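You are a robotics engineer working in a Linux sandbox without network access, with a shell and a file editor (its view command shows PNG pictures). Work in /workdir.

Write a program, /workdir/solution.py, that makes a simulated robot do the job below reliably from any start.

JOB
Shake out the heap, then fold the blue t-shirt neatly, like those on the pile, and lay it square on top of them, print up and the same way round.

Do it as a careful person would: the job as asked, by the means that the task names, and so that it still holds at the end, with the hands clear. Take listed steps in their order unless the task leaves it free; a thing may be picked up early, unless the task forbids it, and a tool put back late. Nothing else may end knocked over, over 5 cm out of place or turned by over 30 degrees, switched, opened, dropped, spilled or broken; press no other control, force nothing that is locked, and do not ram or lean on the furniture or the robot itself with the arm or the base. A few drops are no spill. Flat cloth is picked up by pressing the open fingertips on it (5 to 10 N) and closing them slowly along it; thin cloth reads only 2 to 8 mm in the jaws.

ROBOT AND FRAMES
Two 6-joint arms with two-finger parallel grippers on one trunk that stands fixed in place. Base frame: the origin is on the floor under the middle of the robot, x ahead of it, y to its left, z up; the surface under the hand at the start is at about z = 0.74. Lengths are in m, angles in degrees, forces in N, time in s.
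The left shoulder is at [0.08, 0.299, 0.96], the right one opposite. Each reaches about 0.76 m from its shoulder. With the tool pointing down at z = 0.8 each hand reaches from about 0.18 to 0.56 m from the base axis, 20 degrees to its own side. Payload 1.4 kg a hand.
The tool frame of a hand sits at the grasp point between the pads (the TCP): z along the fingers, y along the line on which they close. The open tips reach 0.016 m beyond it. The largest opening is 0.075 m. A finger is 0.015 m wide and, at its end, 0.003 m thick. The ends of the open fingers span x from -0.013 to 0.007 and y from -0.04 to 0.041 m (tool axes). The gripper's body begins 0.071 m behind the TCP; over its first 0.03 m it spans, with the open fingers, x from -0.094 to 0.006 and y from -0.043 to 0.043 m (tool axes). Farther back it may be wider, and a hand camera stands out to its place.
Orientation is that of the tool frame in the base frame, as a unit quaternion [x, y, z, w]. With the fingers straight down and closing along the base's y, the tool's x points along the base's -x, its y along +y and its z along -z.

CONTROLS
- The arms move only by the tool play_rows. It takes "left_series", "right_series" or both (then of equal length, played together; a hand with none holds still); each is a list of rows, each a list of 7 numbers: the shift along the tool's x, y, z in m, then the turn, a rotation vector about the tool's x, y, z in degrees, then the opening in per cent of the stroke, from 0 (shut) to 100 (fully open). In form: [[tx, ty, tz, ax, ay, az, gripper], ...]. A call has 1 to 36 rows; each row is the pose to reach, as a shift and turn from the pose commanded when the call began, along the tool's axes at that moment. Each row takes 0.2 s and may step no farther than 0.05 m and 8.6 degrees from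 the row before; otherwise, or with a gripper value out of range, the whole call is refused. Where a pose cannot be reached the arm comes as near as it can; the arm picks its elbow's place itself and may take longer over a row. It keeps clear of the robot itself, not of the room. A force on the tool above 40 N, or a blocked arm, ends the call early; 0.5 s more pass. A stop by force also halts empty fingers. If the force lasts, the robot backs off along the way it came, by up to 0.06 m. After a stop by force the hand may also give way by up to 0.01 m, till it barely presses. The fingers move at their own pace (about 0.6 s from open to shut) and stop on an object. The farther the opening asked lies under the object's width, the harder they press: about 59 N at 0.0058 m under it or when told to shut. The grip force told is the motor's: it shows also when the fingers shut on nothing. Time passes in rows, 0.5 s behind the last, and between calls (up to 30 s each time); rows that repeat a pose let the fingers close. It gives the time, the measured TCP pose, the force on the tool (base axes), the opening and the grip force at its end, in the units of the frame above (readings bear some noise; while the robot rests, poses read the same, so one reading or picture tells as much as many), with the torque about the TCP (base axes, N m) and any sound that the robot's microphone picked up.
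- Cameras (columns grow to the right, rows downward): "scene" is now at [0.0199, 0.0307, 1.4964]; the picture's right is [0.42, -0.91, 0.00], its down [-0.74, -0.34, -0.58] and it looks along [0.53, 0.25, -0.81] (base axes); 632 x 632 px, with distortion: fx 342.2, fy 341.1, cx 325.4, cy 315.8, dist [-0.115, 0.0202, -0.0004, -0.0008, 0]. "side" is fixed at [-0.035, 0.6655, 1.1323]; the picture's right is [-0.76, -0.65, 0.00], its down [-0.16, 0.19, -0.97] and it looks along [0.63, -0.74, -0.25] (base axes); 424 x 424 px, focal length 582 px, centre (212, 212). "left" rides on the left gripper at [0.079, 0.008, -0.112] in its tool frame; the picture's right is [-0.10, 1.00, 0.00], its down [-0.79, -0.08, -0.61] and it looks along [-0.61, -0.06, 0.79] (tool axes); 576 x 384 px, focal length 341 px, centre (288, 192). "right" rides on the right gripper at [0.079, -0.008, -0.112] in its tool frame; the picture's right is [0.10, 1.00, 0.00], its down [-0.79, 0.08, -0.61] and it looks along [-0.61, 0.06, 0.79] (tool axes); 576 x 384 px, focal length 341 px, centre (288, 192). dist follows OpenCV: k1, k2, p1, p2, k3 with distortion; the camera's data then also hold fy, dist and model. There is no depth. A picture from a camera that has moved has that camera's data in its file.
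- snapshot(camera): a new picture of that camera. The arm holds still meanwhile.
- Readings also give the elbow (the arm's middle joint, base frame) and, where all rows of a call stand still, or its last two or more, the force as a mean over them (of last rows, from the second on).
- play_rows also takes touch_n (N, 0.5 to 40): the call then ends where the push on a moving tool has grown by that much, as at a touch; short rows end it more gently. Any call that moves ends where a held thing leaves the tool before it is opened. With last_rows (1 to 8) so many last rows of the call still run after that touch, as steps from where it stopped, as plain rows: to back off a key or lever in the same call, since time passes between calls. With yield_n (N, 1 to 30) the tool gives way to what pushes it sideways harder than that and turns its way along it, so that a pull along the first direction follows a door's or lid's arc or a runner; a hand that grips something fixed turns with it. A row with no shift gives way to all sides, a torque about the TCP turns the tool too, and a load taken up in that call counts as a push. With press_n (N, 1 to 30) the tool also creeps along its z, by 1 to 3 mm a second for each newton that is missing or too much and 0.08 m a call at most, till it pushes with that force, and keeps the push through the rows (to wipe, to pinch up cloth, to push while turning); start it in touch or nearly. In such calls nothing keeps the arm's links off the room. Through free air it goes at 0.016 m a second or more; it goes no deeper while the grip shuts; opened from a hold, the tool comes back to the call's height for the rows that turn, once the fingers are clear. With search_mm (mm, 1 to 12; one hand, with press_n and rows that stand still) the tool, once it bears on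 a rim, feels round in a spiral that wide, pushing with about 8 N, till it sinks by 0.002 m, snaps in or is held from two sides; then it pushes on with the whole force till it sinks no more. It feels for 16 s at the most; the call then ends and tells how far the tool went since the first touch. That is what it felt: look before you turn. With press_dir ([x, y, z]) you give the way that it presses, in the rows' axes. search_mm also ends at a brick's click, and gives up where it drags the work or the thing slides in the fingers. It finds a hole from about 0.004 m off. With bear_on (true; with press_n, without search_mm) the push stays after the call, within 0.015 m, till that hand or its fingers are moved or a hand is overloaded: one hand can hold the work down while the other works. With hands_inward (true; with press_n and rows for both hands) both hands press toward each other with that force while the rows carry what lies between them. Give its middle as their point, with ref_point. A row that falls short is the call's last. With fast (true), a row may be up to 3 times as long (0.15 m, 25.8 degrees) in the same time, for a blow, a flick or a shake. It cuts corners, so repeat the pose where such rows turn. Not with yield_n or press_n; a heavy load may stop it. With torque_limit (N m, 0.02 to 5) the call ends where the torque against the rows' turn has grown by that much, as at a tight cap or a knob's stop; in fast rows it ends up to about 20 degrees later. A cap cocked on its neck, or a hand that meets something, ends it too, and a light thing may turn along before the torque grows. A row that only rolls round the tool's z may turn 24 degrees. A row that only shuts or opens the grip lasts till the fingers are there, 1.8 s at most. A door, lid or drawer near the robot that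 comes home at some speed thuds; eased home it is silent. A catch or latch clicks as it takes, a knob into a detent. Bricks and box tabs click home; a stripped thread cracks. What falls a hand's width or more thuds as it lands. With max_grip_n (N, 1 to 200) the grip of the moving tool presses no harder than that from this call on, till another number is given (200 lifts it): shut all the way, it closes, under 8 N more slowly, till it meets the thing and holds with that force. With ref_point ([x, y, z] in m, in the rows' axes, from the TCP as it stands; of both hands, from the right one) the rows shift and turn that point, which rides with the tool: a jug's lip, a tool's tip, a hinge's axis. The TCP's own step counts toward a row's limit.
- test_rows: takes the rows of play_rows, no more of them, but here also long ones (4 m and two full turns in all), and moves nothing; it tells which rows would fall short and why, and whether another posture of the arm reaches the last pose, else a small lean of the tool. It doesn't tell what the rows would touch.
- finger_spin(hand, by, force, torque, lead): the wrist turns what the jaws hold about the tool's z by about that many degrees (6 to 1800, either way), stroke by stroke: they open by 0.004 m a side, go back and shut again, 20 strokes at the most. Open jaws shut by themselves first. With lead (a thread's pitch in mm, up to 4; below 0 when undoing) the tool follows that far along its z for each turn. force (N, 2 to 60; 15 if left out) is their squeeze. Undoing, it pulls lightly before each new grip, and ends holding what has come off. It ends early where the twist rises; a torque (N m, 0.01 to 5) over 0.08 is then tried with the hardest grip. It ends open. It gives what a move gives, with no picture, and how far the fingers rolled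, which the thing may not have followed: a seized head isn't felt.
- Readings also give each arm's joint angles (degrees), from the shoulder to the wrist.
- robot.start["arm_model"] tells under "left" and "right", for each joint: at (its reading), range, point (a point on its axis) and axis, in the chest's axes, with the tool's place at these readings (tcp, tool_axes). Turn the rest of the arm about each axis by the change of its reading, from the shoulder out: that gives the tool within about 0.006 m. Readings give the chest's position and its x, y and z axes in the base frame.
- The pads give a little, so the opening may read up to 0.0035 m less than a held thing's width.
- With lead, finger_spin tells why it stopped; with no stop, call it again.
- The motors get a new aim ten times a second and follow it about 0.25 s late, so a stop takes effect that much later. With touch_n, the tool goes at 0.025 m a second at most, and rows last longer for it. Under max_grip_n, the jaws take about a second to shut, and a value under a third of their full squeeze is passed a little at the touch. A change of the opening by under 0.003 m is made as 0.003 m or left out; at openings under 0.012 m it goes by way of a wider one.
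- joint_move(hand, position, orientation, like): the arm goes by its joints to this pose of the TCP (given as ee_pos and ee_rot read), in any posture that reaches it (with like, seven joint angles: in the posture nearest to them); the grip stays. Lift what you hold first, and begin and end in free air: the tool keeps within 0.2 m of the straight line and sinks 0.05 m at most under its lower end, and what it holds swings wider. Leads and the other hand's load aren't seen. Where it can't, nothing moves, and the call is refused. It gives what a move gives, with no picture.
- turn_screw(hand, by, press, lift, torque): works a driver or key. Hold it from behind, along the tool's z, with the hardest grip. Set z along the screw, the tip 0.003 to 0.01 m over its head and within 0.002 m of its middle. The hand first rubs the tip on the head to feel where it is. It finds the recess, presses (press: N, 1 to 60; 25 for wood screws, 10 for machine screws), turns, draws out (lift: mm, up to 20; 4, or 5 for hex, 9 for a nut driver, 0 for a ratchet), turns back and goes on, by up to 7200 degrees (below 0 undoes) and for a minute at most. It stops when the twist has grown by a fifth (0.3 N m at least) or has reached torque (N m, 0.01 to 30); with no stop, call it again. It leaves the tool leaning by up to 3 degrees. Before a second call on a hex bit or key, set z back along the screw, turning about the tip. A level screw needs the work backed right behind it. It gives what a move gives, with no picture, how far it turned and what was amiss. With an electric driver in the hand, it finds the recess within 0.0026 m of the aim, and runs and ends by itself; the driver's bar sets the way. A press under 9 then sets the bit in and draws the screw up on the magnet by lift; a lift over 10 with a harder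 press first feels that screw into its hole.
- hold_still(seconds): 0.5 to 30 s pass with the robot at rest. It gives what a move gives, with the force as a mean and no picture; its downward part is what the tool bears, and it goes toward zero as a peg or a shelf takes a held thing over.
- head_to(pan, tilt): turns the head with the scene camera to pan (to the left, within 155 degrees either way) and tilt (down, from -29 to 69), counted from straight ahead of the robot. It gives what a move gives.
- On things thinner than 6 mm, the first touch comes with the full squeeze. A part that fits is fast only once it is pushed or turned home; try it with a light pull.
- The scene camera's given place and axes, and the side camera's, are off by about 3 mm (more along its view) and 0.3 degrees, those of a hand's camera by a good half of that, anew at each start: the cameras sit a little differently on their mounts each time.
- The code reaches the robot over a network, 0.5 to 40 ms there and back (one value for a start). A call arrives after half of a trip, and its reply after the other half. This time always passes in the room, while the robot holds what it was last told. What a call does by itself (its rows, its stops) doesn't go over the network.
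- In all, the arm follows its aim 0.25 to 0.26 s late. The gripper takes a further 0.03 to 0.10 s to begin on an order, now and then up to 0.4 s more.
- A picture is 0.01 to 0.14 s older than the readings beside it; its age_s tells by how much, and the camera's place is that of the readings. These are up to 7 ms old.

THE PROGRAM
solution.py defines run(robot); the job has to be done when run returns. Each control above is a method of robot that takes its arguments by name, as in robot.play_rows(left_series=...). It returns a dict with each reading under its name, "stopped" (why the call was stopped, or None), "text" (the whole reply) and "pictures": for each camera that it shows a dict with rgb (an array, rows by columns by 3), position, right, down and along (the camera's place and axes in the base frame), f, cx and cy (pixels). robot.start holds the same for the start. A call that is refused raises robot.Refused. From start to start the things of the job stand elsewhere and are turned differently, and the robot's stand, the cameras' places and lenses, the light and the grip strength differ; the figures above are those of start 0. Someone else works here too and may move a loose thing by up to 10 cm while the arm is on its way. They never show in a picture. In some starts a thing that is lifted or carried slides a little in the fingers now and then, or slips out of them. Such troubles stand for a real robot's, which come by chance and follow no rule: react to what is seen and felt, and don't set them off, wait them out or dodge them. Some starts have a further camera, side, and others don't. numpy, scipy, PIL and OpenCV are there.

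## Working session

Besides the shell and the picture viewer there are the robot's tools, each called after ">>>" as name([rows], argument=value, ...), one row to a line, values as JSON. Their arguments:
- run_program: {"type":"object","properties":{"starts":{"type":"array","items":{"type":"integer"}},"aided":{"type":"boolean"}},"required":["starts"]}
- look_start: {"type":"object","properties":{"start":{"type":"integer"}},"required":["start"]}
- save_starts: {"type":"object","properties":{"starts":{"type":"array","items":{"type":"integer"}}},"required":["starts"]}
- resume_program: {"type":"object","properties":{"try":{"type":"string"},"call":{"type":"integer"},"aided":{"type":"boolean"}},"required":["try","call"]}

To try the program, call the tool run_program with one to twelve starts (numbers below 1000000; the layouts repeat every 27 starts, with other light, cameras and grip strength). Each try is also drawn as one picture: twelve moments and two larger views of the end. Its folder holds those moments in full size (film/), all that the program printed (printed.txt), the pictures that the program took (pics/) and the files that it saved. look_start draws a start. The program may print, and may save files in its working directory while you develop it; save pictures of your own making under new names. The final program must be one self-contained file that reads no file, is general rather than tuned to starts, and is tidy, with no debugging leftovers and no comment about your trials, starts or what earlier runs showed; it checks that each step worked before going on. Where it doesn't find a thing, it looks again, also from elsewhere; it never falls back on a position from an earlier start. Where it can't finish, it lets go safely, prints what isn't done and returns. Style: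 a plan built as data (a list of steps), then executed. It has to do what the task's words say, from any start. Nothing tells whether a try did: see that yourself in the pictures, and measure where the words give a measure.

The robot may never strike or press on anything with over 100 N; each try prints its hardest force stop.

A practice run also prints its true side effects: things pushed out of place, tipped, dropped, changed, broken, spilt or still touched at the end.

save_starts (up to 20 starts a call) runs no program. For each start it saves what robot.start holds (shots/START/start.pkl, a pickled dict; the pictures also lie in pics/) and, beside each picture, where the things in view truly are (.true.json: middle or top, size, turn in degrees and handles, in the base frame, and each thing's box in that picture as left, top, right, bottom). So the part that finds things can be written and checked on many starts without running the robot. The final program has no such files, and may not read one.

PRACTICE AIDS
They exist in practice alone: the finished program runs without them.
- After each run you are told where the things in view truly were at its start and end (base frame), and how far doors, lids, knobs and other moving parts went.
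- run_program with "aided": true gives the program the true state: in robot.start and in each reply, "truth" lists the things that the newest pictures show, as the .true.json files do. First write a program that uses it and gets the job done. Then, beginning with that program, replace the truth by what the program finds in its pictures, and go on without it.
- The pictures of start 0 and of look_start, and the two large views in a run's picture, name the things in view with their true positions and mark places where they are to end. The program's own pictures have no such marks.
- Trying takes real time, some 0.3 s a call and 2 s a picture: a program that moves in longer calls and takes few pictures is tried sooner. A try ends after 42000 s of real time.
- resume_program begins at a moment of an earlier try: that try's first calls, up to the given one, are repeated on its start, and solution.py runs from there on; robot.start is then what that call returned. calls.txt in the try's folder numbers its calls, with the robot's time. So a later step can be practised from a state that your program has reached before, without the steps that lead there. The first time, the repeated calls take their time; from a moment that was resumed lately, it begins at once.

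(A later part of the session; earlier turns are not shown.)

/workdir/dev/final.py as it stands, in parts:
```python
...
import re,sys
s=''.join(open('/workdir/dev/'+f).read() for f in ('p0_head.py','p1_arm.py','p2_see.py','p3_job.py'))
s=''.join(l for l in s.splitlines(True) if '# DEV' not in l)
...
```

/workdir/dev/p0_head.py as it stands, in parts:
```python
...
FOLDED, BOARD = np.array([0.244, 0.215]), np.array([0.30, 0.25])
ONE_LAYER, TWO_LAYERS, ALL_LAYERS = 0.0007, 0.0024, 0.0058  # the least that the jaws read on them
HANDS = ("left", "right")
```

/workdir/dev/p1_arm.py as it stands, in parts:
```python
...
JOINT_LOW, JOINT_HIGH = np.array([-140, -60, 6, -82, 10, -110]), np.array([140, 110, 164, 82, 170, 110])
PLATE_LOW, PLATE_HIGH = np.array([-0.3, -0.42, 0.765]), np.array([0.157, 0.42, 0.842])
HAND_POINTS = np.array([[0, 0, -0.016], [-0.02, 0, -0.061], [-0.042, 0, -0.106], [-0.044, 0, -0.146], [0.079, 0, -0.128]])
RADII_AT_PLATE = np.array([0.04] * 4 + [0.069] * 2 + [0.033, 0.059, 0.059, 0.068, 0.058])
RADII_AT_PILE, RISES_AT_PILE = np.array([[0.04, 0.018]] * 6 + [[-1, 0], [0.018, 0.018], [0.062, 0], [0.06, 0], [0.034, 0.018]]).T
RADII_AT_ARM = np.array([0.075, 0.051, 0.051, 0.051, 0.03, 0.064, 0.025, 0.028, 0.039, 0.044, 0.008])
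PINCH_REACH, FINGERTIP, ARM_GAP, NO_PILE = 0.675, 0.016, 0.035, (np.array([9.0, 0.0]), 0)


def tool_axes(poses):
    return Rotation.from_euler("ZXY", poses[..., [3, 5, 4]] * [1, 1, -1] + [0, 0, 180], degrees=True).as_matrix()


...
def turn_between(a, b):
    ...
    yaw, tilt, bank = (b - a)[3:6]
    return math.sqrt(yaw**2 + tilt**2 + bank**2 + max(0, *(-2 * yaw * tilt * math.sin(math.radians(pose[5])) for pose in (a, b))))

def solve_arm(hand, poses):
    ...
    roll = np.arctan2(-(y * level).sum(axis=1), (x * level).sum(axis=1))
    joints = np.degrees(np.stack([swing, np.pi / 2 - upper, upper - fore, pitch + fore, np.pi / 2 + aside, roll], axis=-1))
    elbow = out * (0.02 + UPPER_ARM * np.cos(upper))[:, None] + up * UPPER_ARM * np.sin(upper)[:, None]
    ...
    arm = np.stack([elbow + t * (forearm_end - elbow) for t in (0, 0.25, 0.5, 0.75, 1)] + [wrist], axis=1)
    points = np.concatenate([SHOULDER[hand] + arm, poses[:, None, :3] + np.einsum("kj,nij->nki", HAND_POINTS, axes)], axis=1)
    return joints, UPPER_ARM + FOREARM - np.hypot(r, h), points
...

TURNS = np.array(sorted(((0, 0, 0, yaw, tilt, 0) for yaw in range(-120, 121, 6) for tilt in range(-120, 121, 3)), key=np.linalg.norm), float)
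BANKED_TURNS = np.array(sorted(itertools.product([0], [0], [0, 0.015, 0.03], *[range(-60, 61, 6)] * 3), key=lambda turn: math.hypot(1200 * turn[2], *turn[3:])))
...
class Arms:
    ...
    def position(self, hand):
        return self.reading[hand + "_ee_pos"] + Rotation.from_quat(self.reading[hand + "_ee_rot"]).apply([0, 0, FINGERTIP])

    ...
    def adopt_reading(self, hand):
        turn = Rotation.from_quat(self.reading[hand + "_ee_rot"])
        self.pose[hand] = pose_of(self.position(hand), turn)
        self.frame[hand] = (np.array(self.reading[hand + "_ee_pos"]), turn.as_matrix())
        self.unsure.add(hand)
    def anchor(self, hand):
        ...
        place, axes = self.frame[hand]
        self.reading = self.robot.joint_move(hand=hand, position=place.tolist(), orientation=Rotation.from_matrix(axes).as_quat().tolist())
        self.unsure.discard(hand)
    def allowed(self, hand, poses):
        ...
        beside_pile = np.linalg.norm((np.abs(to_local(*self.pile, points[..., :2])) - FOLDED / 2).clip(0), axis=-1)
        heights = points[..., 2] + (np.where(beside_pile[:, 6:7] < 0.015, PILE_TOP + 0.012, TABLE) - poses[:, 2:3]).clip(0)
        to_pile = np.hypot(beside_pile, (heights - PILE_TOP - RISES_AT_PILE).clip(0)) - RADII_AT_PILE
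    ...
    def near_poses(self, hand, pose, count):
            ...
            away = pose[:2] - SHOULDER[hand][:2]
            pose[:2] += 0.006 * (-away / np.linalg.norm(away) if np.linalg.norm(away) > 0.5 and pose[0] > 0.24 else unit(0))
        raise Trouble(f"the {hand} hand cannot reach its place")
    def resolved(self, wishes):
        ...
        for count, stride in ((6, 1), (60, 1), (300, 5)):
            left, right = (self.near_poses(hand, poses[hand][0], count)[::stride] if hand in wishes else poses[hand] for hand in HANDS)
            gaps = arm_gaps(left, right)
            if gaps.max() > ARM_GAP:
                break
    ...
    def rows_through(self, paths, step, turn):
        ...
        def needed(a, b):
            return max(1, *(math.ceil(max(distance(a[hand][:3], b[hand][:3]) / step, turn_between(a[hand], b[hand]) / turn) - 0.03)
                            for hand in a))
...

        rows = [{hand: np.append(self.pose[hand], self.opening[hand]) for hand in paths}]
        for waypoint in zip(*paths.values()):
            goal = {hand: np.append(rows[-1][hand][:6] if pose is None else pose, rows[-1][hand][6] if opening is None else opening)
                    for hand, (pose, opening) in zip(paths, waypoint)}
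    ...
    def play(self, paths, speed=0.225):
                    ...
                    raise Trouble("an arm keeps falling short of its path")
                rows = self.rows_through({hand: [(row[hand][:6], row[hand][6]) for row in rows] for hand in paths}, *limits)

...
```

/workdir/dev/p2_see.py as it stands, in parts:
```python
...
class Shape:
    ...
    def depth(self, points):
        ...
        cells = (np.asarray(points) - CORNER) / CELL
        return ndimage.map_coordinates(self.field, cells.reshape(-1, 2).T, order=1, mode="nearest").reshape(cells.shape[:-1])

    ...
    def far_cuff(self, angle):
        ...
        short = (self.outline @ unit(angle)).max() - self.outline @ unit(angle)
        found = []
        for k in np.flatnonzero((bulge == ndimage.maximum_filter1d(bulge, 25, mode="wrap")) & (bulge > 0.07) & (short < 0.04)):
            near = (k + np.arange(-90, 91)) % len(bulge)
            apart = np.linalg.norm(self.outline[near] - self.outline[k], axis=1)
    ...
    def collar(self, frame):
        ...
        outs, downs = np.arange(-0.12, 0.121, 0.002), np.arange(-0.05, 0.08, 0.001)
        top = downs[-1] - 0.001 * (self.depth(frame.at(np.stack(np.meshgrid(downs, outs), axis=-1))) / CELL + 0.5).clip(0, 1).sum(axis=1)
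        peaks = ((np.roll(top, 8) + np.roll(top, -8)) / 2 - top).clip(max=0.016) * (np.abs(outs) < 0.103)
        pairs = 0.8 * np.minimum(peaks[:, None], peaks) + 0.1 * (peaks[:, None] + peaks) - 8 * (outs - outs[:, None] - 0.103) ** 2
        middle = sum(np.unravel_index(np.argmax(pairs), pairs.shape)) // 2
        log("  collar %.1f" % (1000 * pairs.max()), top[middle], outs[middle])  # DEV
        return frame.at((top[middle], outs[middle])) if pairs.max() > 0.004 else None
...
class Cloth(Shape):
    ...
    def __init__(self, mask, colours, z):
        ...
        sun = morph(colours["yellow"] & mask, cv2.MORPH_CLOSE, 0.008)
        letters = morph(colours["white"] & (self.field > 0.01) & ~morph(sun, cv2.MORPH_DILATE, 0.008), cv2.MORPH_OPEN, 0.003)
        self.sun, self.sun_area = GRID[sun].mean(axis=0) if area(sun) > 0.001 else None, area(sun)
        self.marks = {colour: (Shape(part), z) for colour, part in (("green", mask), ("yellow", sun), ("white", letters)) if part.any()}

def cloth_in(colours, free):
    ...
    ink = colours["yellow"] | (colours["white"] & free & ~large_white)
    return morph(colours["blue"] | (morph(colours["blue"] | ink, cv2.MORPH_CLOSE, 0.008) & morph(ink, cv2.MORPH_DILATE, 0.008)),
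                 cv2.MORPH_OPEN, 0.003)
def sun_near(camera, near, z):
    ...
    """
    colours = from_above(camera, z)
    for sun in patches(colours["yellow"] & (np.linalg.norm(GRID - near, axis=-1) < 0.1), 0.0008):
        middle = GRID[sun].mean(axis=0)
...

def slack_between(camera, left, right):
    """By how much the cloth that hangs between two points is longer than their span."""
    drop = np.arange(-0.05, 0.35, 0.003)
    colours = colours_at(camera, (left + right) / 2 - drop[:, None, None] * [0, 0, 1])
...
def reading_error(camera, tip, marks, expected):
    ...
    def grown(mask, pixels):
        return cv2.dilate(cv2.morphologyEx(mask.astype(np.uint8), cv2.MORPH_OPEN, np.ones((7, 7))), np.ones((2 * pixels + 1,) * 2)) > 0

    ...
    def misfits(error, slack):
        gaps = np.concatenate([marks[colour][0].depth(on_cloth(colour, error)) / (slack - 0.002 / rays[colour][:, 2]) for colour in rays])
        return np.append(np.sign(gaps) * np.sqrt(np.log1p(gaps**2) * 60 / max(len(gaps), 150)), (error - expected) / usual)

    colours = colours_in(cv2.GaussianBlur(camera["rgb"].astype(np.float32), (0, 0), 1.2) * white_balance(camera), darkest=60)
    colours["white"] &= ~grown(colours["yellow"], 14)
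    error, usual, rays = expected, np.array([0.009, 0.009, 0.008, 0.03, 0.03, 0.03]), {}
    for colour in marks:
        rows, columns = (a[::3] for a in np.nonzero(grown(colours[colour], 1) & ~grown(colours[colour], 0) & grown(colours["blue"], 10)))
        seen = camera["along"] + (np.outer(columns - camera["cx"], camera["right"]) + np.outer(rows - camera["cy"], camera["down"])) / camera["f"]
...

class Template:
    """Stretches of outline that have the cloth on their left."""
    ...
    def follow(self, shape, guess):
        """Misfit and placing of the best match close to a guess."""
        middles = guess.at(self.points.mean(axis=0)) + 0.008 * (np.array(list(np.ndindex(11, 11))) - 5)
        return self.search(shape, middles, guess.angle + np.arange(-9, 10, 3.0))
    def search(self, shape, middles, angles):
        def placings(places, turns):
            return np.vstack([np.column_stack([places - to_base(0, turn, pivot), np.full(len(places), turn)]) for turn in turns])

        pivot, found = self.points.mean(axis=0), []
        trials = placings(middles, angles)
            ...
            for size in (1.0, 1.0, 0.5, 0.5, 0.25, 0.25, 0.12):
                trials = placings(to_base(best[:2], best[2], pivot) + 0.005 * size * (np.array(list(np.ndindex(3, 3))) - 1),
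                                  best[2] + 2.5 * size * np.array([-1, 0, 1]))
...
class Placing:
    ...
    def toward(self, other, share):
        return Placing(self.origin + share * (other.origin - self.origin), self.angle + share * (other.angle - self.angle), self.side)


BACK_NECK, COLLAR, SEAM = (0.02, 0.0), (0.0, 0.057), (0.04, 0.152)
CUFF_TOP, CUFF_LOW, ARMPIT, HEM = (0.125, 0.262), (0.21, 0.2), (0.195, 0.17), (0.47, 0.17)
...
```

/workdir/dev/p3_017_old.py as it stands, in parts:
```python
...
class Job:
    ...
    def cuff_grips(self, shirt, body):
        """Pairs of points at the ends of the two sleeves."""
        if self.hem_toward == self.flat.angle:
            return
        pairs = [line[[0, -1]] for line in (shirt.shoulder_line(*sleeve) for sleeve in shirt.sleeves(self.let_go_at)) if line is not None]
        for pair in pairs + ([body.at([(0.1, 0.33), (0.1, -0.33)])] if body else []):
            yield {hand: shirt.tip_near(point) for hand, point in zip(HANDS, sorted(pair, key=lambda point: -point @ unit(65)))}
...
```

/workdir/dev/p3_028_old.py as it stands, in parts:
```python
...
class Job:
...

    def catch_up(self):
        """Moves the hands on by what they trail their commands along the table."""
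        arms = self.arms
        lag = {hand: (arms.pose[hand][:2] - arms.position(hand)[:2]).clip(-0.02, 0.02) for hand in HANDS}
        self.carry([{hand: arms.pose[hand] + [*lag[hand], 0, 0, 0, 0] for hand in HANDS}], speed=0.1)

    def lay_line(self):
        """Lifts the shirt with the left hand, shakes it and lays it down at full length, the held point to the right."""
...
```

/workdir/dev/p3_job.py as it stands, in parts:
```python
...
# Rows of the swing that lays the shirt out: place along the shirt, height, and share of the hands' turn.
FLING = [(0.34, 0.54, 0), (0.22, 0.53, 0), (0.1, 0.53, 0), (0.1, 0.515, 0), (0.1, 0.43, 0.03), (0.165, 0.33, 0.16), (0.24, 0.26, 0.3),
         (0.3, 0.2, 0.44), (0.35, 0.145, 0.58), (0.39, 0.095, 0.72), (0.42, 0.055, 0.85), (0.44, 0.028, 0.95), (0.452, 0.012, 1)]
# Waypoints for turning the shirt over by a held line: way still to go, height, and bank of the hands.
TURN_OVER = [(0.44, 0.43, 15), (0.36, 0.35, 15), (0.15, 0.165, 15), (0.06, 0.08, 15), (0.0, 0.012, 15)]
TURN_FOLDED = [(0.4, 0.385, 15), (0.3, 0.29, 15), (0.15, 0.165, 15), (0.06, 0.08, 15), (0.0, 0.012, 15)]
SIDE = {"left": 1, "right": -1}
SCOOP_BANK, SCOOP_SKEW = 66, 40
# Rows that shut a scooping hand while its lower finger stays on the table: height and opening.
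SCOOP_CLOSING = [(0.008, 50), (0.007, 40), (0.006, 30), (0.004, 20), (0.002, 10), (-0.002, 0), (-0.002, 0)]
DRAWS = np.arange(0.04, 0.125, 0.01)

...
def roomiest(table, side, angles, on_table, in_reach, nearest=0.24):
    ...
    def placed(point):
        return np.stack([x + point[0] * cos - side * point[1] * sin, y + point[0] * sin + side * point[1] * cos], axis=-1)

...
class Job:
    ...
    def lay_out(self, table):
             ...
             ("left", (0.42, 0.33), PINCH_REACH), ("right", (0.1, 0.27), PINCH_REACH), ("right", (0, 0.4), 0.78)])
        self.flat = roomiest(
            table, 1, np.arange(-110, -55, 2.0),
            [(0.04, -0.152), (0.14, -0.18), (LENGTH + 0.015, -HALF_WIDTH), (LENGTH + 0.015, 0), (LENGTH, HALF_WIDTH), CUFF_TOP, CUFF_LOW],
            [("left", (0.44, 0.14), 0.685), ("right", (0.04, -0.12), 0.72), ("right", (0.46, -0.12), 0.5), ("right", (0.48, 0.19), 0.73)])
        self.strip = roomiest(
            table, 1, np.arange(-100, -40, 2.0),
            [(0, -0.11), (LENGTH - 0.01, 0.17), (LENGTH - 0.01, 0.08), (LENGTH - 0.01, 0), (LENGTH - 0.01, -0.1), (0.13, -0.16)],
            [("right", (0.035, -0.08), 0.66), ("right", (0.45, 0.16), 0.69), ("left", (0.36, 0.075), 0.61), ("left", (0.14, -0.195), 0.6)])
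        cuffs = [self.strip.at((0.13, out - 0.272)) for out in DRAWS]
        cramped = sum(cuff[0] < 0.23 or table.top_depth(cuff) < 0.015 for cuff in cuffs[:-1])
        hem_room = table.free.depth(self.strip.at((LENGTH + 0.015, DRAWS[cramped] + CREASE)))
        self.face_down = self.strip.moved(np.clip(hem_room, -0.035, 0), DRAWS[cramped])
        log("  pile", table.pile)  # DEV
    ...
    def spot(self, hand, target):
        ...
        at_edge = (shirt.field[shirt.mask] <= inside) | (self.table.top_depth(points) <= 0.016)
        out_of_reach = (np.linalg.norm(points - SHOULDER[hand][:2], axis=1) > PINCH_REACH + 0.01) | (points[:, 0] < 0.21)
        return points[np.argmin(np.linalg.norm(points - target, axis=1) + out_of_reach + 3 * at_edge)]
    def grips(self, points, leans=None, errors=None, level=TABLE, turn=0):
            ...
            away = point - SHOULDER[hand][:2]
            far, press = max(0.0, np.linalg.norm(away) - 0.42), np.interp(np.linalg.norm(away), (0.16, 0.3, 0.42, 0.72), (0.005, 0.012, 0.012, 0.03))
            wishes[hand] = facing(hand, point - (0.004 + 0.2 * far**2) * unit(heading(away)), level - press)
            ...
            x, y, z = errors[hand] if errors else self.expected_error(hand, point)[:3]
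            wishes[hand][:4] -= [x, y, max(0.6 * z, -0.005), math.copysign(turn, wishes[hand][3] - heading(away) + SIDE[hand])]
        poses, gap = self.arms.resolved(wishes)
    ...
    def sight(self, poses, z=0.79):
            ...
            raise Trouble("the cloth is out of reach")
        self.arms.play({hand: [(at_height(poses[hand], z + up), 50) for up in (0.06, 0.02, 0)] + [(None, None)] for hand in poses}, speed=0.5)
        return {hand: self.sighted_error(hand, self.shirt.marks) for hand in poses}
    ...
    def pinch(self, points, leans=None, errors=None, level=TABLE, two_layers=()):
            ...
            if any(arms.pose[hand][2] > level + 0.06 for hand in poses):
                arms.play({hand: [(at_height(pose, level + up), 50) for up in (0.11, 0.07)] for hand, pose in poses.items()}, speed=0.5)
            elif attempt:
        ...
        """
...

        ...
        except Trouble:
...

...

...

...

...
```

```bash
cd /workdir && cat > /tmp/ed1.py <<'EOF'
def line(path, start, new, n=1):
    """replace the statement (n lines) that begins with this text"""
    path='/workdir/dev/'+path; L=open(path).read().split('\n')
    k=[i for i,l in enumerate(L) if l.strip().startswith(start)]
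    assert len(k)==1,(start,k); k=k[0]
    ind=L[k][:len(L[k])-len(L[k].lstrip())]
    L[k:k+n]=[ind+l if l else l for l in new.strip('\n').split('\n')]
    open(path,'w').write('\n'.join(L))
EOF
cat /tmp/ed1.py >> dev/ed.py
python3 - <<'EOF'
exec(open('/workdir/dev/ed.py').read())
P='p1_arm.py'
between(P,'PLATE_LOW, PLATE_HIGH =','\n\ndef tool_axes','''PLATE_LOW, PLATE_HIGH = np.array([-0.3, -0.42, 0.765]), np.array([0.157, 0.42, 0.842])
PINCH_REACH, FINGERTIP, ARM_GAP, NO_PILE = 0.675, 0.016, 0.035, (np.array([9.0, 0.0]), 0)
# An arm is taken as balls round six points along its forearm and these five on its hand, the last at the camera.
HAND_POINTS = np.array([[0, 0, -0.016], [-0.02, 0, -0.061], [-0.042, 0, -0.106], [-0.044, 0, -0.146],
                        [0.079, 0, -0.128]])
RADII_AT_PLATE = np.array([0.04] * 4 + [0.069] * 2 + [0.033, 0.059, 0.059, 0.068, 0.058])
RADII_AT_ARM = np.array([0.075, 0.051, 0.051, 0.051, 0.03, 0.064, 0.025, 0.028, 0.039, 0.044, 0.008])
RADII_AT_PILE = np.array([0.04] * 6 + [-1, 0.018, 0.062, 0.06, 0.034])
RISES_AT_PILE = np.array([0.018] * 6 + [0, 0.018, 0, 0, 0.018])
''')
line(P,'return math.sqrt(yaw**2','''
coupling = max(0, *(-2 * yaw * tilt * math.sin(math.radians(pose[5])) for pose in (a, b)))
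return math.sqrt(yaw**2 + tilt**2 + bank**2 + coupling)''')
line(P,'joints = np.degrees(np.stack([swing','''
joints = np.stack([swing, np.pi / 2 - upper, upper - fore, pitch + fore, np.pi / 2 + aside, roll], axis=-1)''')
line(P,'points = np.concatenate([SHOULDER[hand] + arm','''
on_hand = poses[:, None, :3] + np.einsum("kj,nij->nki", HAND_POINTS, axes)
points = np.concatenate([SHOULDER[hand] + arm, on_hand], axis=1)
return np.degrees(joints), UPPER_ARM + FOREARM - np.hypot(r, h), points''',2)
line(P,'TURNS = np.array(sorted(((0','''
# Changes to try on a pose that is not allowed, the smallest first.
TURNS = np.array(sorted(itertools.product([0], [0], [0], range(-120, 121, 6), range(-120, 121, 3), [0]),
                        key=np.linalg.norm), float)
BANKED_TURNS = np.array(sorted(itertools.product([0], [0], [0, 0.015, 0.03], *[range(-60, 61, 6)] * 3),
                               key=lambda turn: math.hypot(1200 * turn[2], *turn[3:])))''',2)
line(P,'return self.reading[hand + "_ee_pos"] +','''
turn = Rotation.from_quat(self.reading[hand + "_ee_rot"])
return self.reading[hand + "_ee_pos"] + turn.apply([0, 0, FINGERTIP])''')
line(P,'self.reading = self.robot.joint_move','''
orientation = Rotation.from_matrix(axes).as_quat()
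self.reading = self.robot.joint_move(hand=hand, position=place.tolist(), orientation=orientation.tolist())''')
line(P,'heights = points[..., 2] + (np.where','''
ground = np.where(beside_pile[:, 6:7] < 0.015, PILE_TOP + 0.012, TABLE)
heights = points[..., 2] + (ground - poses[:, 2:3]).clip(0)
to_pile = np.hypot(beside_pile, (heights - PILE_TOP - RISES_AT_PILE).clip(0)) - RADII_AT_PILE
to_shoulder = np.linalg.norm(points[:, 4:] - SHOULDER[hand], axis=-1)
return ((spare > 0.006) & np.all((joints > JOINT_LOW) & (joints < JOINT_HIGH), axis=1)
        & (np.abs(poses[:, 4] - 55) < 71) & (np.abs(poses[:, 5]) < 85) & (heights[:, -1] > TABLE + 0.038)
        & (to_plate.min(axis=1) > 0.008) & (to_pile.min(axis=1) > 0) & (to_shoulder.min(axis=1) > 0.12))''',5)
line(P,'pose[:2] += 0.006 *','''
too_far = np.linalg.norm(away) > 0.5 and pose[0] > 0.24
pose[:2] += 0.006 * (-away / np.linalg.norm(away) if too_far else unit(0))''')
line(P,'left, right = (self.near_poses','''
left, right = (self.near_poses(hand, poses[hand][0], count)[::stride] if hand in wishes else poses[hand]
               for hand in HANDS)''')
line(P,'return max(1, *(math.ceil(max(distance','''
steps = max(distance(a[hand][:3], b[hand][:3]) for hand in a) / step
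turns = max(turn_between(a[hand], b[hand]) for hand in a) / turn
return max(1, math.ceil(max(steps, turns) - 0.03))''',2)
sub(P,'''        rows = [{hand: np.append(self.pose[hand], self.opening[hand]) for hand in paths}]
''','''        def after(state, pose, opening):
            return np.append(state[:6] if pose is None else pose, state[6] if opening is None else opening)

        rows = [{hand: np.append(self.pose[hand], self.opening[hand]) for hand in paths}]
''')
line(P,'goal = {hand: np.append(rows[-1]','''
goal = {hand: after(rows[-1][hand], *change) for hand, change in zip(paths, waypoint)}''',2)
line(P,'rows = self.rows_through({hand: [(row','''
rest = {hand: [(row[hand][:6], row[hand][6]) for row in rows] for hand in paths}
rows = self.rows_through(rest, *limits)''')

P='p2_see.py'
line(P,'return ndimage.map_coordinates','''
depths = ndimage.map_coordinates(self.field, cells.reshape(-1, 2).T, order=1, mode="nearest")
return depths.reshape(cells.shape[:-1])''')
sub(P,'''        found = []
        for k in np.flatnonzero((bulge == ndimage.maximum_filter1d(bulge, 25, mode="wrap")) & (bulge > 0.07) & (short < 0.04)):
''','''        corners = (bulge == ndimage.maximum_filter1d(bulge, 25, mode="wrap")) & (bulge > 0.07)
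        found = []
        for k in np.flatnonzero(corners & (short < 0.04)):
''')
line(P,'top = downs[-1] - 0.001','''
depths = self.depth(frame.at(np.stack(np.meshgrid(downs, outs), axis=-1)))
top = downs[-1] - 0.001 * (depths / CELL + 0.5).clip(0, 1).sum(axis=1)''')
line(P,'pairs = 0.8 * np.minimum','''
pairs = 0.8 * np.minimum(peaks[:, None], peaks) + 0.1 * (peaks[:, None] + peaks)
pairs -= 8 * (outs - outs[:, None] - COLLAR_WIDTH) ** 2''')
line(P,'letters = morph(colours["white"]','''
letters = colours["white"] & (self.field > 0.01) & ~morph(sun, cv2.MORPH_DILATE, 0.008)
parts = {"green": mask, "yellow": sun, "white": morph(letters, cv2.MORPH_OPEN, 0.003)}''')
line(P,'self.marks = {colour','''
self.marks = {colour: (Shape(part), z) for colour, part in parts.items() if part.any()}''')
line(P,'return morph(colours["blue"] | (morph','''
printed = morph(colours["blue"] | ink, cv2.MORPH_CLOSE, 0.008) & morph(ink, cv2.MORPH_DILATE, 0.008)
return morph(colours["blue"] | printed, cv2.MORPH_OPEN, 0.003)''',2)
between(P,'''    colours = from_above(camera, z)
    for sun in patches''','\n\ndef slack_between','''    def misfits(point):
        return np.append(np.linalg.norm(rim - point, axis=1) - SUN_RADIUS, point - middle)

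    colours = from_above(camera, z)
    suns = patches(colours["yellow"] & (np.linalg.norm(GRID - near, axis=-1) < 0.1), 0.0008)
    if not suns:
        return near
    middle = GRID[suns[0]].mean(axis=0)
    rim = GRID[suns[0] & ~morph(suns[0], cv2.MORPH_ERODE, CELL) & morph(colours["blue"], cv2.MORPH_DILATE, 0.01)]
    return 0.8 * least_squares(misfits, middle).x + 0.2 * middle
''')
line(P,'return cv2.dilate(cv2.morphologyEx','''
solid = cv2.morphologyEx(mask.astype(np.uint8), cv2.MORPH_OPEN, np.ones((7, 7)))
return cv2.dilate(solid, np.ones((2 * pixels + 1,) * 2)) > 0''')
line(P,'gaps = np.concatenate([marks','''
gaps = np.concatenate([marks[colour][0].depth(on_cloth(colour, error)) / (slack - 0.002 / rays[colour][:, 2])
                       for colour in rays])
softened = np.sign(gaps) * np.sqrt(np.log1p(gaps**2) * 60 / max(len(gaps), 150))
return np.append(softened, (error - expected) / usual)''',2)
line(P,'colours = colours_in(cv2.GaussianBlur(camera','''
picture = cv2.GaussianBlur(camera["rgb"].astype(np.float32), (0, 0), 1.2)
colours = colours_in(picture * white_balance(camera), darkest=60)''')
line(P,'rows, columns = (a[::3]','''
border = grown(colours[colour], 1) & ~grown(colours[colour], 0) & grown(colours["blue"], 10)
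rows, columns = (a[::3] for a in np.nonzero(border))
aside = np.outer(columns - camera["cx"], camera["right"]) + np.outer(rows - camera["cy"], camera["down"])
seen = camera["along"] + aside / camera["f"]''',2)
line(P,'return np.vstack([np.column_stack([places','''
return np.vstack([np.column_stack([places - to_base(0, turn, pivot), np.full(len(places), turn)])
                  for turn in turns])''')
line(P,'trials = placings(to_base(best[:2]','''
places = to_base(best[:2], best[2], pivot) + 0.005 * size * lattice(1)
trials = placings(places, best[2] + 2.5 * size * np.array([-1, 0, 1]))''',2)
sub(P,'0.008 * (np.array(list(np.ndindex(11, 11))) - 5)','0.008 * lattice(5)')
sub(P,'class Template:','''def lattice(reach):
    """All pairs of whole numbers from -reach to reach."""
    return np.array(list(np.ndindex(2 * reach + 1, 2 * reach + 1))) - reach


class Template:''')
line(P,'return Placing(self.origin + share *','''
origin = self.origin + share * (other.origin - self.origin)
return Placing(origin, self.angle + share * (other.angle - self.angle), self.side)''')
between(P,'BACK_NECK, COLLAR, SEAM =',None,'''# Points and parts of the outline of the flat shirt, in its own coordinates.
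BACK_NECK, COLLAR, SUN = (0.02, 0.0), (0.0, 0.057), (0.175, 0.0)
CUFF_TOP, CUFF_LOW, HEM = (0.125, 0.262), (0.21, 0.2), (LENGTH, HALF_WIDTH)
SEAM, ARMPIT = (0.04, 0.152), (0.195, 0.17)  # DEV
BODY = Template([(0.3, -HALF_WIDTH), (LENGTH, -HALF_WIDTH), HEM, (0.3, HALF_WIDTH)])
NEAR_PART = Template([(0.027, 0.12), COLLAR, BACK_NECK, (0.0, -0.057), (0.036, -0.14)],
                     [(0.24, -HALF_WIDTH), (LENGTH, -HALF_WIDTH), (LENGTH, 0.08)])
ONE_SIDE = Template([(LENGTH, -0.08), (LENGTH, 0.08)], [(0.45, CREASE), (0.04, CREASE)],
                    [COLLAR, BACK_NECK, (0.0, -0.057)])
''')
sub('p0_head.py','''ONE_LAYER, TWO''','''LENGTH, HALF_WIDTH, CREASE, COLLAR_WIDTH, SUN_RADIUS = 0.47, 0.17, 0.1, 0.103, 0.044
ONE_LAYER, TWO''')
EOF
python3 dev/final.py tmp/new.py; awk 'length>120 {print NR": "$0}' tmp/new.py | head -3 | cut -c1-100; grep -n "SEAM\|ARMPIT" tmp/new.py
```

```text
679: FLING = [(0.34, 0.54, 0), (0.22, 0.53, 0), (0.1, 0.53, 0), (0.1, 0.515, 0), (0.1, 0.43, 0.03), 
680:          (0.3, 0.2, 0.44), (0.35, 0.145, 0.58), (0.39, 0.095, 0.72), (0.42, 0.055, 0.85), (0.44
701:     return {hand: np.array([*points[hand], TABLE + np.broadcast_to(height, 2)[k], angle + 180 *
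```

```bash
cd /workdir && python3 - <<'EOF'
exec(open('/workdir/dev/ed.py').read())
P='p3_job.py'
line(P,'FLING = [','''
FLING = [(0.34, 0.54, 0), (0.22, 0.53, 0), (0.1, 0.53, 0), (0.1, 0.515, 0), (0.1, 0.43, 0.03), (0.165, 0.33, 0.16),
         (0.24, 0.26, 0.3), (0.3, 0.2, 0.44), (0.35, 0.145, 0.58), (0.39, 0.095, 0.72), (0.42, 0.055, 0.85),
         (0.44, 0.028, 0.95), (0.452, 0.012, 1)]''',2)
line(P,'return {hand: np.array([*points[hand], TABLE + np.broadcast_to','''
heights = TABLE + np.broadcast_to(height, 2)
return {hand: np.array([*points[hand], heights[k], angle + 180 * k, 5, bank * SIDE[hand]])
        for k, hand in enumerate(HANDS)}''')
line(P,'return np.stack([x + point[0] * cos','''
down, out = point[0], side * point[1]
return np.stack([x + down * cos - out * sin, y + down * sin + out * cos], axis=-1)''')
between(P,'        self.flat = roomiest(','        cuffs = [self.strip','''        self.flat = roomiest(
            table, 1, np.arange(-110, -55, 2.0),
            [(0.04, -0.152), (0.14, -0.18), (LENGTH + 0.015, -HALF_WIDTH), (LENGTH + 0.015, 0),
             HEM, CUFF_TOP, CUFF_LOW],
            [("left", (0.44, 0.14), 0.685), ("right", (0.04, -0.12), 0.72),
             ("right", (0.46, -0.12), 0.5), ("right", (0.48, 0.19), 0.73)])
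        self.strip = roomiest(
            table, 1, np.arange(-100, -40, 2.0),
            [(0, -0.11), *((LENGTH - 0.01, out) for out in (0.17, 0.08, 0, -0.1)), (0.13, -0.16)],
            [("right", (0.035, -0.08), 0.66), ("right", (0.45, 0.16), 0.69),
             ("left", (0.36, 0.075), 0.61), ("left", (0.14, -0.195), 0.6)])
''')
line(P,'out_of_reach = (np.linalg.norm','''
reach = np.linalg.norm(points - SHOULDER[hand][:2], axis=1)
out_of_reach = (reach > PINCH_REACH + 0.01) | (points[:, 0] < 0.21)''')
line(P,'far, press = max(0.0','''
reach, outward = np.linalg.norm(away), heading(away)
press = np.interp(reach, (0.16, 0.3, 0.42, 0.72), (0.005, 0.012, 0.012, 0.03))
slide = 0.004 + 0.2 * max(0.0, reach - 0.42) ** 2  # pressed fingertips slide outward
wishes[hand] = facing(hand, point - slide * unit(outward), level - press)''',2)
line(P,'wishes[hand][:4] -= [x, y','''
twist = math.copysign(turn, wishes[hand][3] - outward + SIDE[hand])
wishes[hand][:4] -= [x, y, max(0.6 * z, -0.005), twist]''')
line(P,'self.arms.play({hand: [(at_height(poses[hand], z + up)','''
self.arms.play({hand: [(at_height(pose, z + up), 50) for up in (0.06, 0.02, 0)] + [(None, None)]
                for hand, pose in poses.items()}, speed=0.5)''')
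line(P,'arms.play({hand: [(at_height(pose, level + up), 50) for up in (0.11','''
arms.play({hand: [(at_height(pose, level + up), 50) for up in (0.11, 0.07)]
           for hand, pose in poses.items()}, speed=0.5)''')
line(P,'arms.play({hand: [(at_height(pose, max(level + up','''
heights, opening = level + np.array([0.05, 0.03, 0.01, -0.003, -0.1]), 50 + 15 * attempt
arms.play({hand: [(at_height(pose, z), opening) for z in heights.clip(pose[2] - 0.005 * attempt)]
           + [(None, None), (None, 0)] for hand, pose in poses.items()})''',2)
between(P,'        def play(rows, speed=0.225):\n            arms.play({hand: [(lying(hand, edges','        arms, errors = self.arms, {hand: self.expected_error(hand, edges','''        def under(hand, way, height):
            point = edges[hand] + way * unit(inward[hand]) - errors[hand][:2]
            return lying(hand, point, level[hand] + height, inward[hand] + skew * SIDE[hand])

        def play(rows, speed=0.225):
            arms.play({hand: [(under(hand, way, height), opening) for way, height, opening in rows]
                       for hand in hands}, speed)

''')
line(P,'way_in = [(depth, height, opening) for height, opening in SCOOP_CLOSING[-3','''
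way_in = [(depth, height, opening) for height, opening in SCOOP_CLOSING[-3::-1]]
way_in += [(depth + more, 0.008, 60) for more in (0.004, 0.01, 0.01)]''')
line(P,'arms.play({hand: [(None, 40)]','''
arms.play({hand: [(None, 40)] + [(arms.shifted(hand, ahead * unit(angle), up), None) for ahead, up in way]
           for hand in HANDS})''')
line(P,'arms.play({"left": [(over(along, height), 90)','''
way_in = over(-length / 2, 0.09), over(-length, 0.08), over(-length, 0.034)
arms.play({"left": [(pose, 90) for pose in way_in]})''')
line(P,'arms.play({"left": [(over(along, height + up)','''
sweep = over(0.01 - length, height), over(0, height), over(0.004, height + 0.06)
arms.play({"left": [(pose, None) for pose in sweep]}, speed=0.15)''')
line(P,'arms.play({"right": [over(along, -out, height)','''
sweep = [over(along, -out, height) for out in (0.03, 0.06, 0.09, 0.12)]
arms.play({"right": sweep + [over(along, -0.13, 0.11)]}, speed=0.1)''')
line(P,'arms.play({hand: [(arms.shifted(hand, up=-0.09)','''
arms.play({hand: [(arms.shifted(hand, up=-0.09), None), (arms.pose[hand], None)] * 2 + [(None, None)]
           for hand in hands}, speed=0.65)''')
between(P,'    def catch_up(self','    def lay_line','''    def catch_up(self):
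        """Moves the hands on by what they trail their commands along the table."""
        arms = self.arms
        lag = {hand: (arms.pose[hand][:2] - arms.position(hand)[:2]).clip(-0.02, 0.02) for hand in HANDS}
        self.carry([{hand: arms.shifted(hand, lag[hand]) for hand in HANDS}], speed=0.1)

''')
line(P,'return {hand: facing(hand, self.spreading.at((along, out))','''
return {hand: facing(hand, self.spreading.at((along, out)), z, tilt)
        for hand, along in zip(HANDS, (start + span, start))}''')
line(P,'self.carry([across(0.44, hang','''
self.carry([across(0.44, hang + 0.06, 80), across(0.43, hang - 0.02, 75),
            across(0.0, TABLE + 0.145, 35), across(0.0, TABLE + 0.012, 8)], speed=0.3)''')
line(P,'return {hand: facing(hand, to_base(self.flat.at((down, 0))','''
hem = Placing(self.flat.at((down, 0)), towards)
return {hand: facing(hand, hem.at((0, SIDE[hand] * span / 2)), TABLE + height, tilt, yaws and yaws[hand])
        for hand in HANDS}''',2)
line(P,'first, last = arms.resolved(place(*FLING','''
first = arms.resolved(place(*FLING[2][:2], 80))[0]
last = arms.resolved(place(*FLING[-1][:2], yaws=untwisted))[0]''')
line(P,'self.carry([{hand: arms.shifted(hand, up=0.1) for hand in HANDS}] + [place','''
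self.carry([{hand: arms.shifted(hand, up=0.1) for hand in HANDS},
            *(place(0.3, 0.54, 70, angle) for angle in turning), swung(*FLING[0])], speed=0.4)''',2)
line(P,'return along_crease({"left": frame.at((0.03, out))','''
points = {"left": frame.at((0.03, out)), "right": frame.at((0.03 + span, out))}
return along_crease(points, frame.angle, height, bank)''')
line(P,'self.pinch_exactly({"left": self.spot("left", shoulder)','''
self.pinch_exactly({"left": self.spot("left", shoulder), "right": self.spot("right", hem)},
                   {"left": (angle, 5), "right": (angle + 180, 5)}, two_layers)''')
line(P,'return points if all(distance(tips','''
at_tips = all(distance(tips[hand], points[hand]) < 0.025 for hand in tips)
return points if at_tips and self.grips(points) else None''')
line(P,'points = self.reachable({hand: self.shirt.tip_near(end','''
points = self.reachable({hand: self.shirt.tip_near(end + 0.2 * (end - np.mean(ends, axis=0)))
                         for hand, end in zip(HANDS, ends)})''')
line(P,'points = next(filter(None','''
for turn in turns:
    points = self.reachable({"left": self.shirt.tip_toward(self.spreading.angle + turn)})
    if points:
        return points["left"]
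return self.spot("left", self.spreading.at((0.35, 0.15)))''',2)
line(P,'return {hand: self.shirt.inside_top','''
sides = self.shirt.inside_edges(strip, 0.04, 0.022)
return {hand: self.shirt.inside_top(strip, strip.own(point)[1], 0.016) for hand, point in sides.items()}''')
line(P,'worth_it = self.layings','''
if self.hem_toward == self.flat.angle:
    return self.layings < 5 and self.shirt.area > 0.132 and self.hem_grips()
return self.layings < 2 and self.hem_grips()''',2)
line(P,'if collar is None or misfit > 0.007','''
if collar is None or misfit > 0.007:
    return None
if distance(body.own(shirt.sun), SUN) > 0.03 or distance(collar, shirt.sun) < 0.135:''')
line(P,'return (strip, size[0]) if neat','''
centred = collar is None or abs(strip.own(collar)[1]) < 0.028
return (strip, size[0]) if neat and centred and shirt.sun is None else None''')
line(P,'return found if found and distance(self.shoulders','''
reach = SHOULDER_REACH + 0.025 + 0.02 * self.draws
return found if found and distance(self.shoulders(found[0])["right"], SHOULDER["right"][:2]) < reach else None''')
line(P,'neat = np.all(np.abs(size - FOLDED) < self.tolerance()','''
square = shirt.area > 0.86 * size.prod() and sticking_out < 0.015
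neat = square and np.all(np.abs(size - FOLDED) < self.tolerance())''')
line(P,'return found if found and abs(found[0].angle','''
turned = found and abs(found[0].angle - PACKET_HEADING) < 20
return found if turned and self.way_to_room(found[0]) < 0.045 else None''')
line(P,'self.carry([{"right": self.arms.shifted("right", up=0.2)}]','''
way = [facing("right", self.spreading.at((along, 0.12)), z, tilt)
       for along, z, tilt in ((0.1, 1.3, 80), (0.3, 1.25, 80), (0.3, 0.79, 10))]
self.carry([{"right": pose} for pose in (self.arms.shifted("right", up=0.2), *way)], speed=0.3)''',2)
line(P,'self.pinch({"left": self.spot("left", shirt.tip_toward(heading','''
near_edge = shirt.tip_toward(heading(SHOULDER["left"][:2] / 2 - shirt.points.mean(axis=0)))
self.pinch({"left": self.spot("left", near_edge)})''')
line(P,'ends = {hand: self.spot(hand, self.shirt.tip_toward','''
ends = {hand: self.spot(hand, self.shirt.tip_toward(self.spreading.angle + turn))
        for hand, turn in zip(HANDS, (0, 180))}''')
between(P,'            return along_crease({hand: frame.at(own[k])','        arms, shirt = self.arms, self.shirt\n        points = {"left": self.spot("left", shirt.tip_toward(body','''            points = {hand: frame.at(own[k]) - errors[hand][:2] for k, hand in enumerate(HANDS)}
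            return along_crease(points, frame.angle, height, bank)

        def on_arc(angle):
            cos, sin = unit(angle)
            heights = 0.016 + np.array([1 if cos > 0 else sin, sin]) * (0.006 + 0.3 * (last - flat)[:, 1])
            return stage(body, (first + last) / 2 + cos * (first - last) / 2, heights, 12 * cos - 22)

''')
line(P,'self.carry([{hand: at_height(arms.pose[hand], TABLE + 0.014)','''
self.carry([{hand: at_height(arms.pose[hand], TABLE + 0.014) for hand in HANDS},
            stage(goal, own, 0.018, -10), stage(goal, own, (0.1, 0.018), -10),
            stage(goal, own + [[0, 0.02], [0, 0]], (0.09, 0.018), -10)], speed=0.15)''',2)
line(P,'self.carry([stage(body, (first + last) / 2','''
self.carry([on_arc(angle) for angle in range(30, 181, 30)], speed=0.15)''',2)
line(P,'pivot, point, shoulder = strip.at','''
pivot, shoulder = strip.at((length - 0.08, 0)), self.shoulders(strip)["right"]
point = self.shirt.inside_edges(strip, 0.075, 0.01)["right"]''')
line(P,'self.carry([{hand: at_height(poses[hand], TABLE + 0.022','''
self.carry([{hand: at_height(poses[hand], TABLE + 0.022 - errors[hand][2]) for hand in HANDS}
            for poses in (arms.pose, first)], speed=0.15)''')
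line(P,'landing = {hand: hem.at((0.004','''
last = {}
for hand, bank in zip(HANDS, (0, 30)):
    landing = hem.at((0.004 * SIDE[hand] - strip.own(shoulders[hand])[0], middle + SIDE[hand] * span / 2))
    last[hand] = np.array([*landing - last_errors[hand][:2], 0, *leans[hand], bank])
self.carry([{hand: on_arc(hand, share, height) for hand in HANDS} for share, height in HALVING], speed=0.2)''',4)
sub(P,'''lays them on the corners of the hem."""
''','''lays them on the corners of the hem."""
        def on_arc(hand, share, height):
            return at_height(first[hand] + share * (last[hand] - first[hand]), TABLE + height - last_errors[hand][2])

''')
sub(P,'''SIDE = {"left": 1, "right": -1}
''','''# Waypoints for folding the strip in half: share of the way, and height.
HALVING = [(0.1, 0.1), (0.3, 0.16), (0.5, 0.17), (0.7, 0.135), (0.9, 0.07), (1, 0.022)]
''')
sub('p0_head.py','HANDS = ("left", "right")\n','HANDS, SIDE = ("left", "right"), {"left": 1, "right": -1}\n')
sub(P,'DRAWS = np.arange(0.04, 0.125, 0.01)','''# How far the shirt may be drawn toward the robot before its near side is folded in.
DRAWS = np.arange(0.04, 0.125, 0.01)''')
between(P,'        self.scoop({"left": packet.at((-size[0] / 2','        way = self.way_to_room(Placing(to_base(pivot','''        corner, inward = packet.at((-size[0] / 2, size[1] / 2 - 0.04)), packet.angle + 15
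        self.scoop({"left": corner}, {"left": inward}, 0, 0.028, ONE_LAYER)
        start, pivot, turn = arms.pose["left"][:2], packet.at((-0.02, -0.115)), PACKET_HEADING - packet.angle
        poses = [lying("left", to_base(pivot, share * turn, start - pivot), TABLE + 0.02,
                       inward + share * turn, SCOOP_BANK - 46 * share) for share in np.linspace(0, 1, 5)]
''')
line(P,'self.carry([{"left": pose} for pose in poses + [poses[-1]','''
poses.append(poses[-1] + [*way * unit(PACKET_HEADING + DRAG_HEADING), 0, 0, 0, 0])
self.carry([{"left": pose} for pose in poses], speed=0.15)''')
line(P,'poses[hand] = blend(poses[hand], facing','''
turn = [0, 0, 0, 12 + curl / 2, 0, -1 - curl]
stretched = facing(hand, point, z + 0.03 * laid, 80 - 20 * laid) + turn
poses[hand] = blend(poses[hand], stretched, lifted)''')
line(P,'self.carry([{hand: at_height(arms.shifted(hand, (0.8 * bites','''
apart = {hand: (0.8 * bites[hand] - 0.012) * unit(start.angle + 90 * SIDE[hand]) for hand in HANDS}
taut = {hand: at_height(arms.shifted(hand, apart[hand]), felt[hand] + 0.016) for hand in HANDS}
self.carry([taut, taut], speed=0.2)''',2)
line(P,'self.carry([stage(start, 0, laid, lifted=1 - laid)','''
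hanging = start.moved(0.09, 0)
self.carry([stage(start, 0, laid, lifted=1 - laid) for laid in (1, 0.7, 0.4)]
           + [stage(hanging, rise + 0.03, 0)], speed=0.2)''')
line(P,'self.carry([stage(start.moved(0.09, 0).toward','''
self.carry([stage(hanging.toward(aim, share), rise + 0.03, 0) for share in (0.33, 0.67, 0.9, 1, 1)], speed=0.2)''')
line(P,'self.carry([stage(aim, rise + 0.012 * laid','''
self.carry([stage(aim, rise + 0.012 * laid, laid, SCOOP_BANK + 8 * laid)
            for laid in np.linspace(0, 1, 7)], speed=0.18)''')
line(P,'self.carry([{hand: arms.shifted(hand, up=0.04) for hand in HANDS}] + [stage','''
self.carry([{hand: arms.shifted(hand, up=0.04) for hand in HANDS}]
           + [stage(aim, rise + 0.025, laid) for laid in (0.7, 0.4, 0.1)], speed=0.2)''')
line(P,'arms.play({"right": [(None, 70)] * 2','''
self.drop_edge(goal.angle - 70)''',2)
sub(P,'''    def check_hold(self, hands):''','''    def drop_edge(self, angle):
        """Opens the right hand that is stretched out over the pile and takes it up and away along a heading."""
        def away(out, up):
            point = within_reach("right", self.arms.pose["right"][:2] + out * unit(angle), 0.775)
            return facing("right", point, PILE_TOP + up, 80), None

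        self.arms.play({"right": [(None, 70), (None, 70), away(0.04, 0.11), away(0.06, 0.17)]}, speed=0.15)

    def check_hold(self, hands):''')
line(P,'self.carry([{hand: facing(hand, self.spreading.at((0.4 if','''
places = {"left": self.spreading.at((0.4, 0.1)), "right": self.spreading.at((0.12, 0.1))}
self.carry([{hand: facing(hand, places[hand], TABLE + 0.04) for hand in holding}], speed=0.3)''')
EOF
grep -n "catch_up(" dev/p3_job.py; python3 dev/final.py tmp/new.py; awk 'length>120 {print NR": "$0}' tmp/new.py | cut -c1-160; wc -l tmp/new.py
cat > dev/same.py <<'EOF'
import sys,glob,pickle,numpy as np
a,b=sys.argv[1:3]
for f in sorted(glob.glob(f'/workdir/tmp/replay_{a}_*.pkl')):
    A=pickle.load(open(f,'rb')); B=pickle.load(open(f.replace(f'replay_{a}_',f'replay_{b}_'),'rb'))
    worst=0; msg=''
    if len(A)!=len(B): msg=f'LENGTH {len(A)} {len(B)}'
    for n,((k1,p),(k2,q)) in enumerate(zip(A,B)):
        if k1!=k2 or set(p)!=set(q) or any(np.shape(p[k])!=np.shape(q[k]) for k in p): msg+=f' DIFF at {n}'; break
        for k in p: worst=max(worst,np.abs(np.array(p[k],float)-np.array(q[k],float)).max())
    print(f.split('_',2)[2][:-4],'%.1e'%worst,msg,end=' | ')
EOF
python3 dev/replay.py tmp/new.py runs/058_* runs/047_* > /dev/null; python3 dev/same.py ref new
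```

```text
337:    def catch_up(self):
685:        self.catch_up()
733:        self.catch_up()
799:            self.catch_up()
1529 tmp/new.pyTraceback (most recent call last):
  File "/workdir/dev/same.py", line 9, in <module>
    for k in p: worst=max(worst,np.abs(np.array(p[k],float)-np.array(q[k],float)).max())
                                       ~~~~~~~~^^^^^^^^^^^^
ValueError: could not convert string to float: 'left'
```

```bash
cd /workdir && sed -i "s/for k in p: worst=/for k in set(p)-{'hand'}: worst=/" dev/same.py && python3 dev/same.py ref new; echo; sh dev/build.sh; python3 dev/mock2.py 0,20,15,8 all 2>&1 | cut -c1-900
```

```text
047_start243 0.0e+00  | 047_start245 0.0e+00  | 047_start246 0.0e+00  | 047_start248 0.0e+00  | 047_start251 0.0e+00  | 047_start252 0.0e+00  | 047_start254 0.0e+00  | 047_start256 0.0e+00  | 047_start258 0.0e+00  | 047_start260 0.0e+00  | 047_start263 0.0e+00  | 047_start268 0.0e+00  | 058_start271 0.0e+00  | 058_start276 0.0e+00  | 058_start277 0.0e+00  | 058_start280 0.0e+00  | 058_start282 0.0e+00  | 058_start284 0.0e+00  | 058_start286 0.0e+00  | 058_start288 0.0e+00  | 058_start289 0.0e+00  | 058_start290 0.0e+00  | 058_start291 0.0e+00  | 058_start294 0.0e+00  | 
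survey ok 2s cpu0.4 d0 a6 g35 | fetch ok 13s cpu0.1 d0 a30 g35 | shake ok 15s cpu0.0 d0 a21 g35 | spread ok 30s cpu0.2 d0 a27 g35 | hem1 ok 32s cpu0.3 d18 a53 g34 | swing ok 16s cpu0.3 d12 a45 g35 | back ok 15s cpu0.3 d0 a36 g35 | far ok 15s cpu0.3 d0 a30 g35 | near ok 15s cpu0.2 d0 a18 g35 | closer ok 9s cpu0.1 d0 a3 g35 | half ok 24s cpu0.3 d0 a22 g34 | turn ok 19s cpu0.1 d0 a8 g35 | pile ok 35s cpu0.3 d0 a12 g35 | LAYOUT 0 flat [0.46 0.38] -88.0 down [0.5  0.35] -76.0 strip [0.41 0.33] -76.0 pile [ 0.49 -0.3 ] 4
survey ok 2s cpu0.4 d0 a6 g35 | fetch ok 13s cpu0.1 d0 a30 g35 | shake ok 17s cpu0.1 d0 a92 g35 | spread ok 30s cpu0.3 d0 a18 g35 | hem1 ok 32s cpu0.3 d0 a48 g34 | swing ok 16s cpu0.3 d0 a46 g35 | back ok 17s cpu0.4 d6 a69 g35 | far ok 15s cpu0.3 d0 a35 g35 | near ok 16s cpu0.4 d0 a38 g35 | closer ok 9s cpu0.1 d0 a3 g35 | half ok 24s cpu0.3 d0 a22 g34 | turn ok 19s cpu0.2 d0 a8 g35 | pile ok 35s cpu0.5 d0 a12 g35 | LAYOUT 20 flat [0.43 0.38] -88.0 down [0.47 0.34] -76.0 strip [0.41 0.33] -76.0 pile [ 0.44 -0.29] -2
survey ok 2s cpu0.4 d0 a0 g35 | fetch ok 13s cpu0.2 d0 a36 g35 | shake ok 16s cpu0.1 d18 a68 g35 | spread ok 31s cpu0.5 d30 a33 g35 | hem1 ok 33s cpu0.5 d30 a51 g35 | swing ok 16s cpu0.3 d0 a51 g35 | back ok 18s cpu1.0 d48 a71 g35 | far ok 18s cpu0.7 d18 a60 g35 | near ok 16s cpu0.5 d0 a53 g35 | closer ok 9s cpu0.1 d0 a12 g35 | half ok 23s cpu0.4 d0 a30 g35 | turn ok 19s cpu0.2 d15 a18 g35 | pile ok 69s cpu1.0 d15 a22 g35 | LAYOUT 15 flat [0.36 0.46] -72.0 down [0.44 0.43] -70.0 strip [0.36 0.37] -70.0 pile [ 0.74 -0.15] 58
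survey ok 2s cpu0.4 d0 a6 g35 | fetch ok 13s cpu0.2 d0 a39 g35 | shake ok 16s cpu0.2 d18 a64 g35 | spread ok 32s cpu0.5 d24 a64 g35 | hem1 ok 32s cpu0.5 d24 a45 g35 | swing ok 16s cpu0.3 d0 a46 g35 | back ok 17s cpu1.0 d48 a55 g35 | far ok 17s cpu0.7 d18 a56 g35 | near ok 16s cpu0.6 d0 a54 g35 | closer ok 9s cpu0.2 d0 a12 g35 | half ok 23s cpu0.5 d0 a28 g35 | turn ok 19s cpu0.3 d0 a12 g35 | pile ok 69s cpu1.2 d15 a22 g35 | LAYOUT 8 flat [0.37 0.45] -72.0 down [0.43 0.43] -68.0 strip [0.36 0.38] -68.0 pile [ 0.72 -0.13] 34
```

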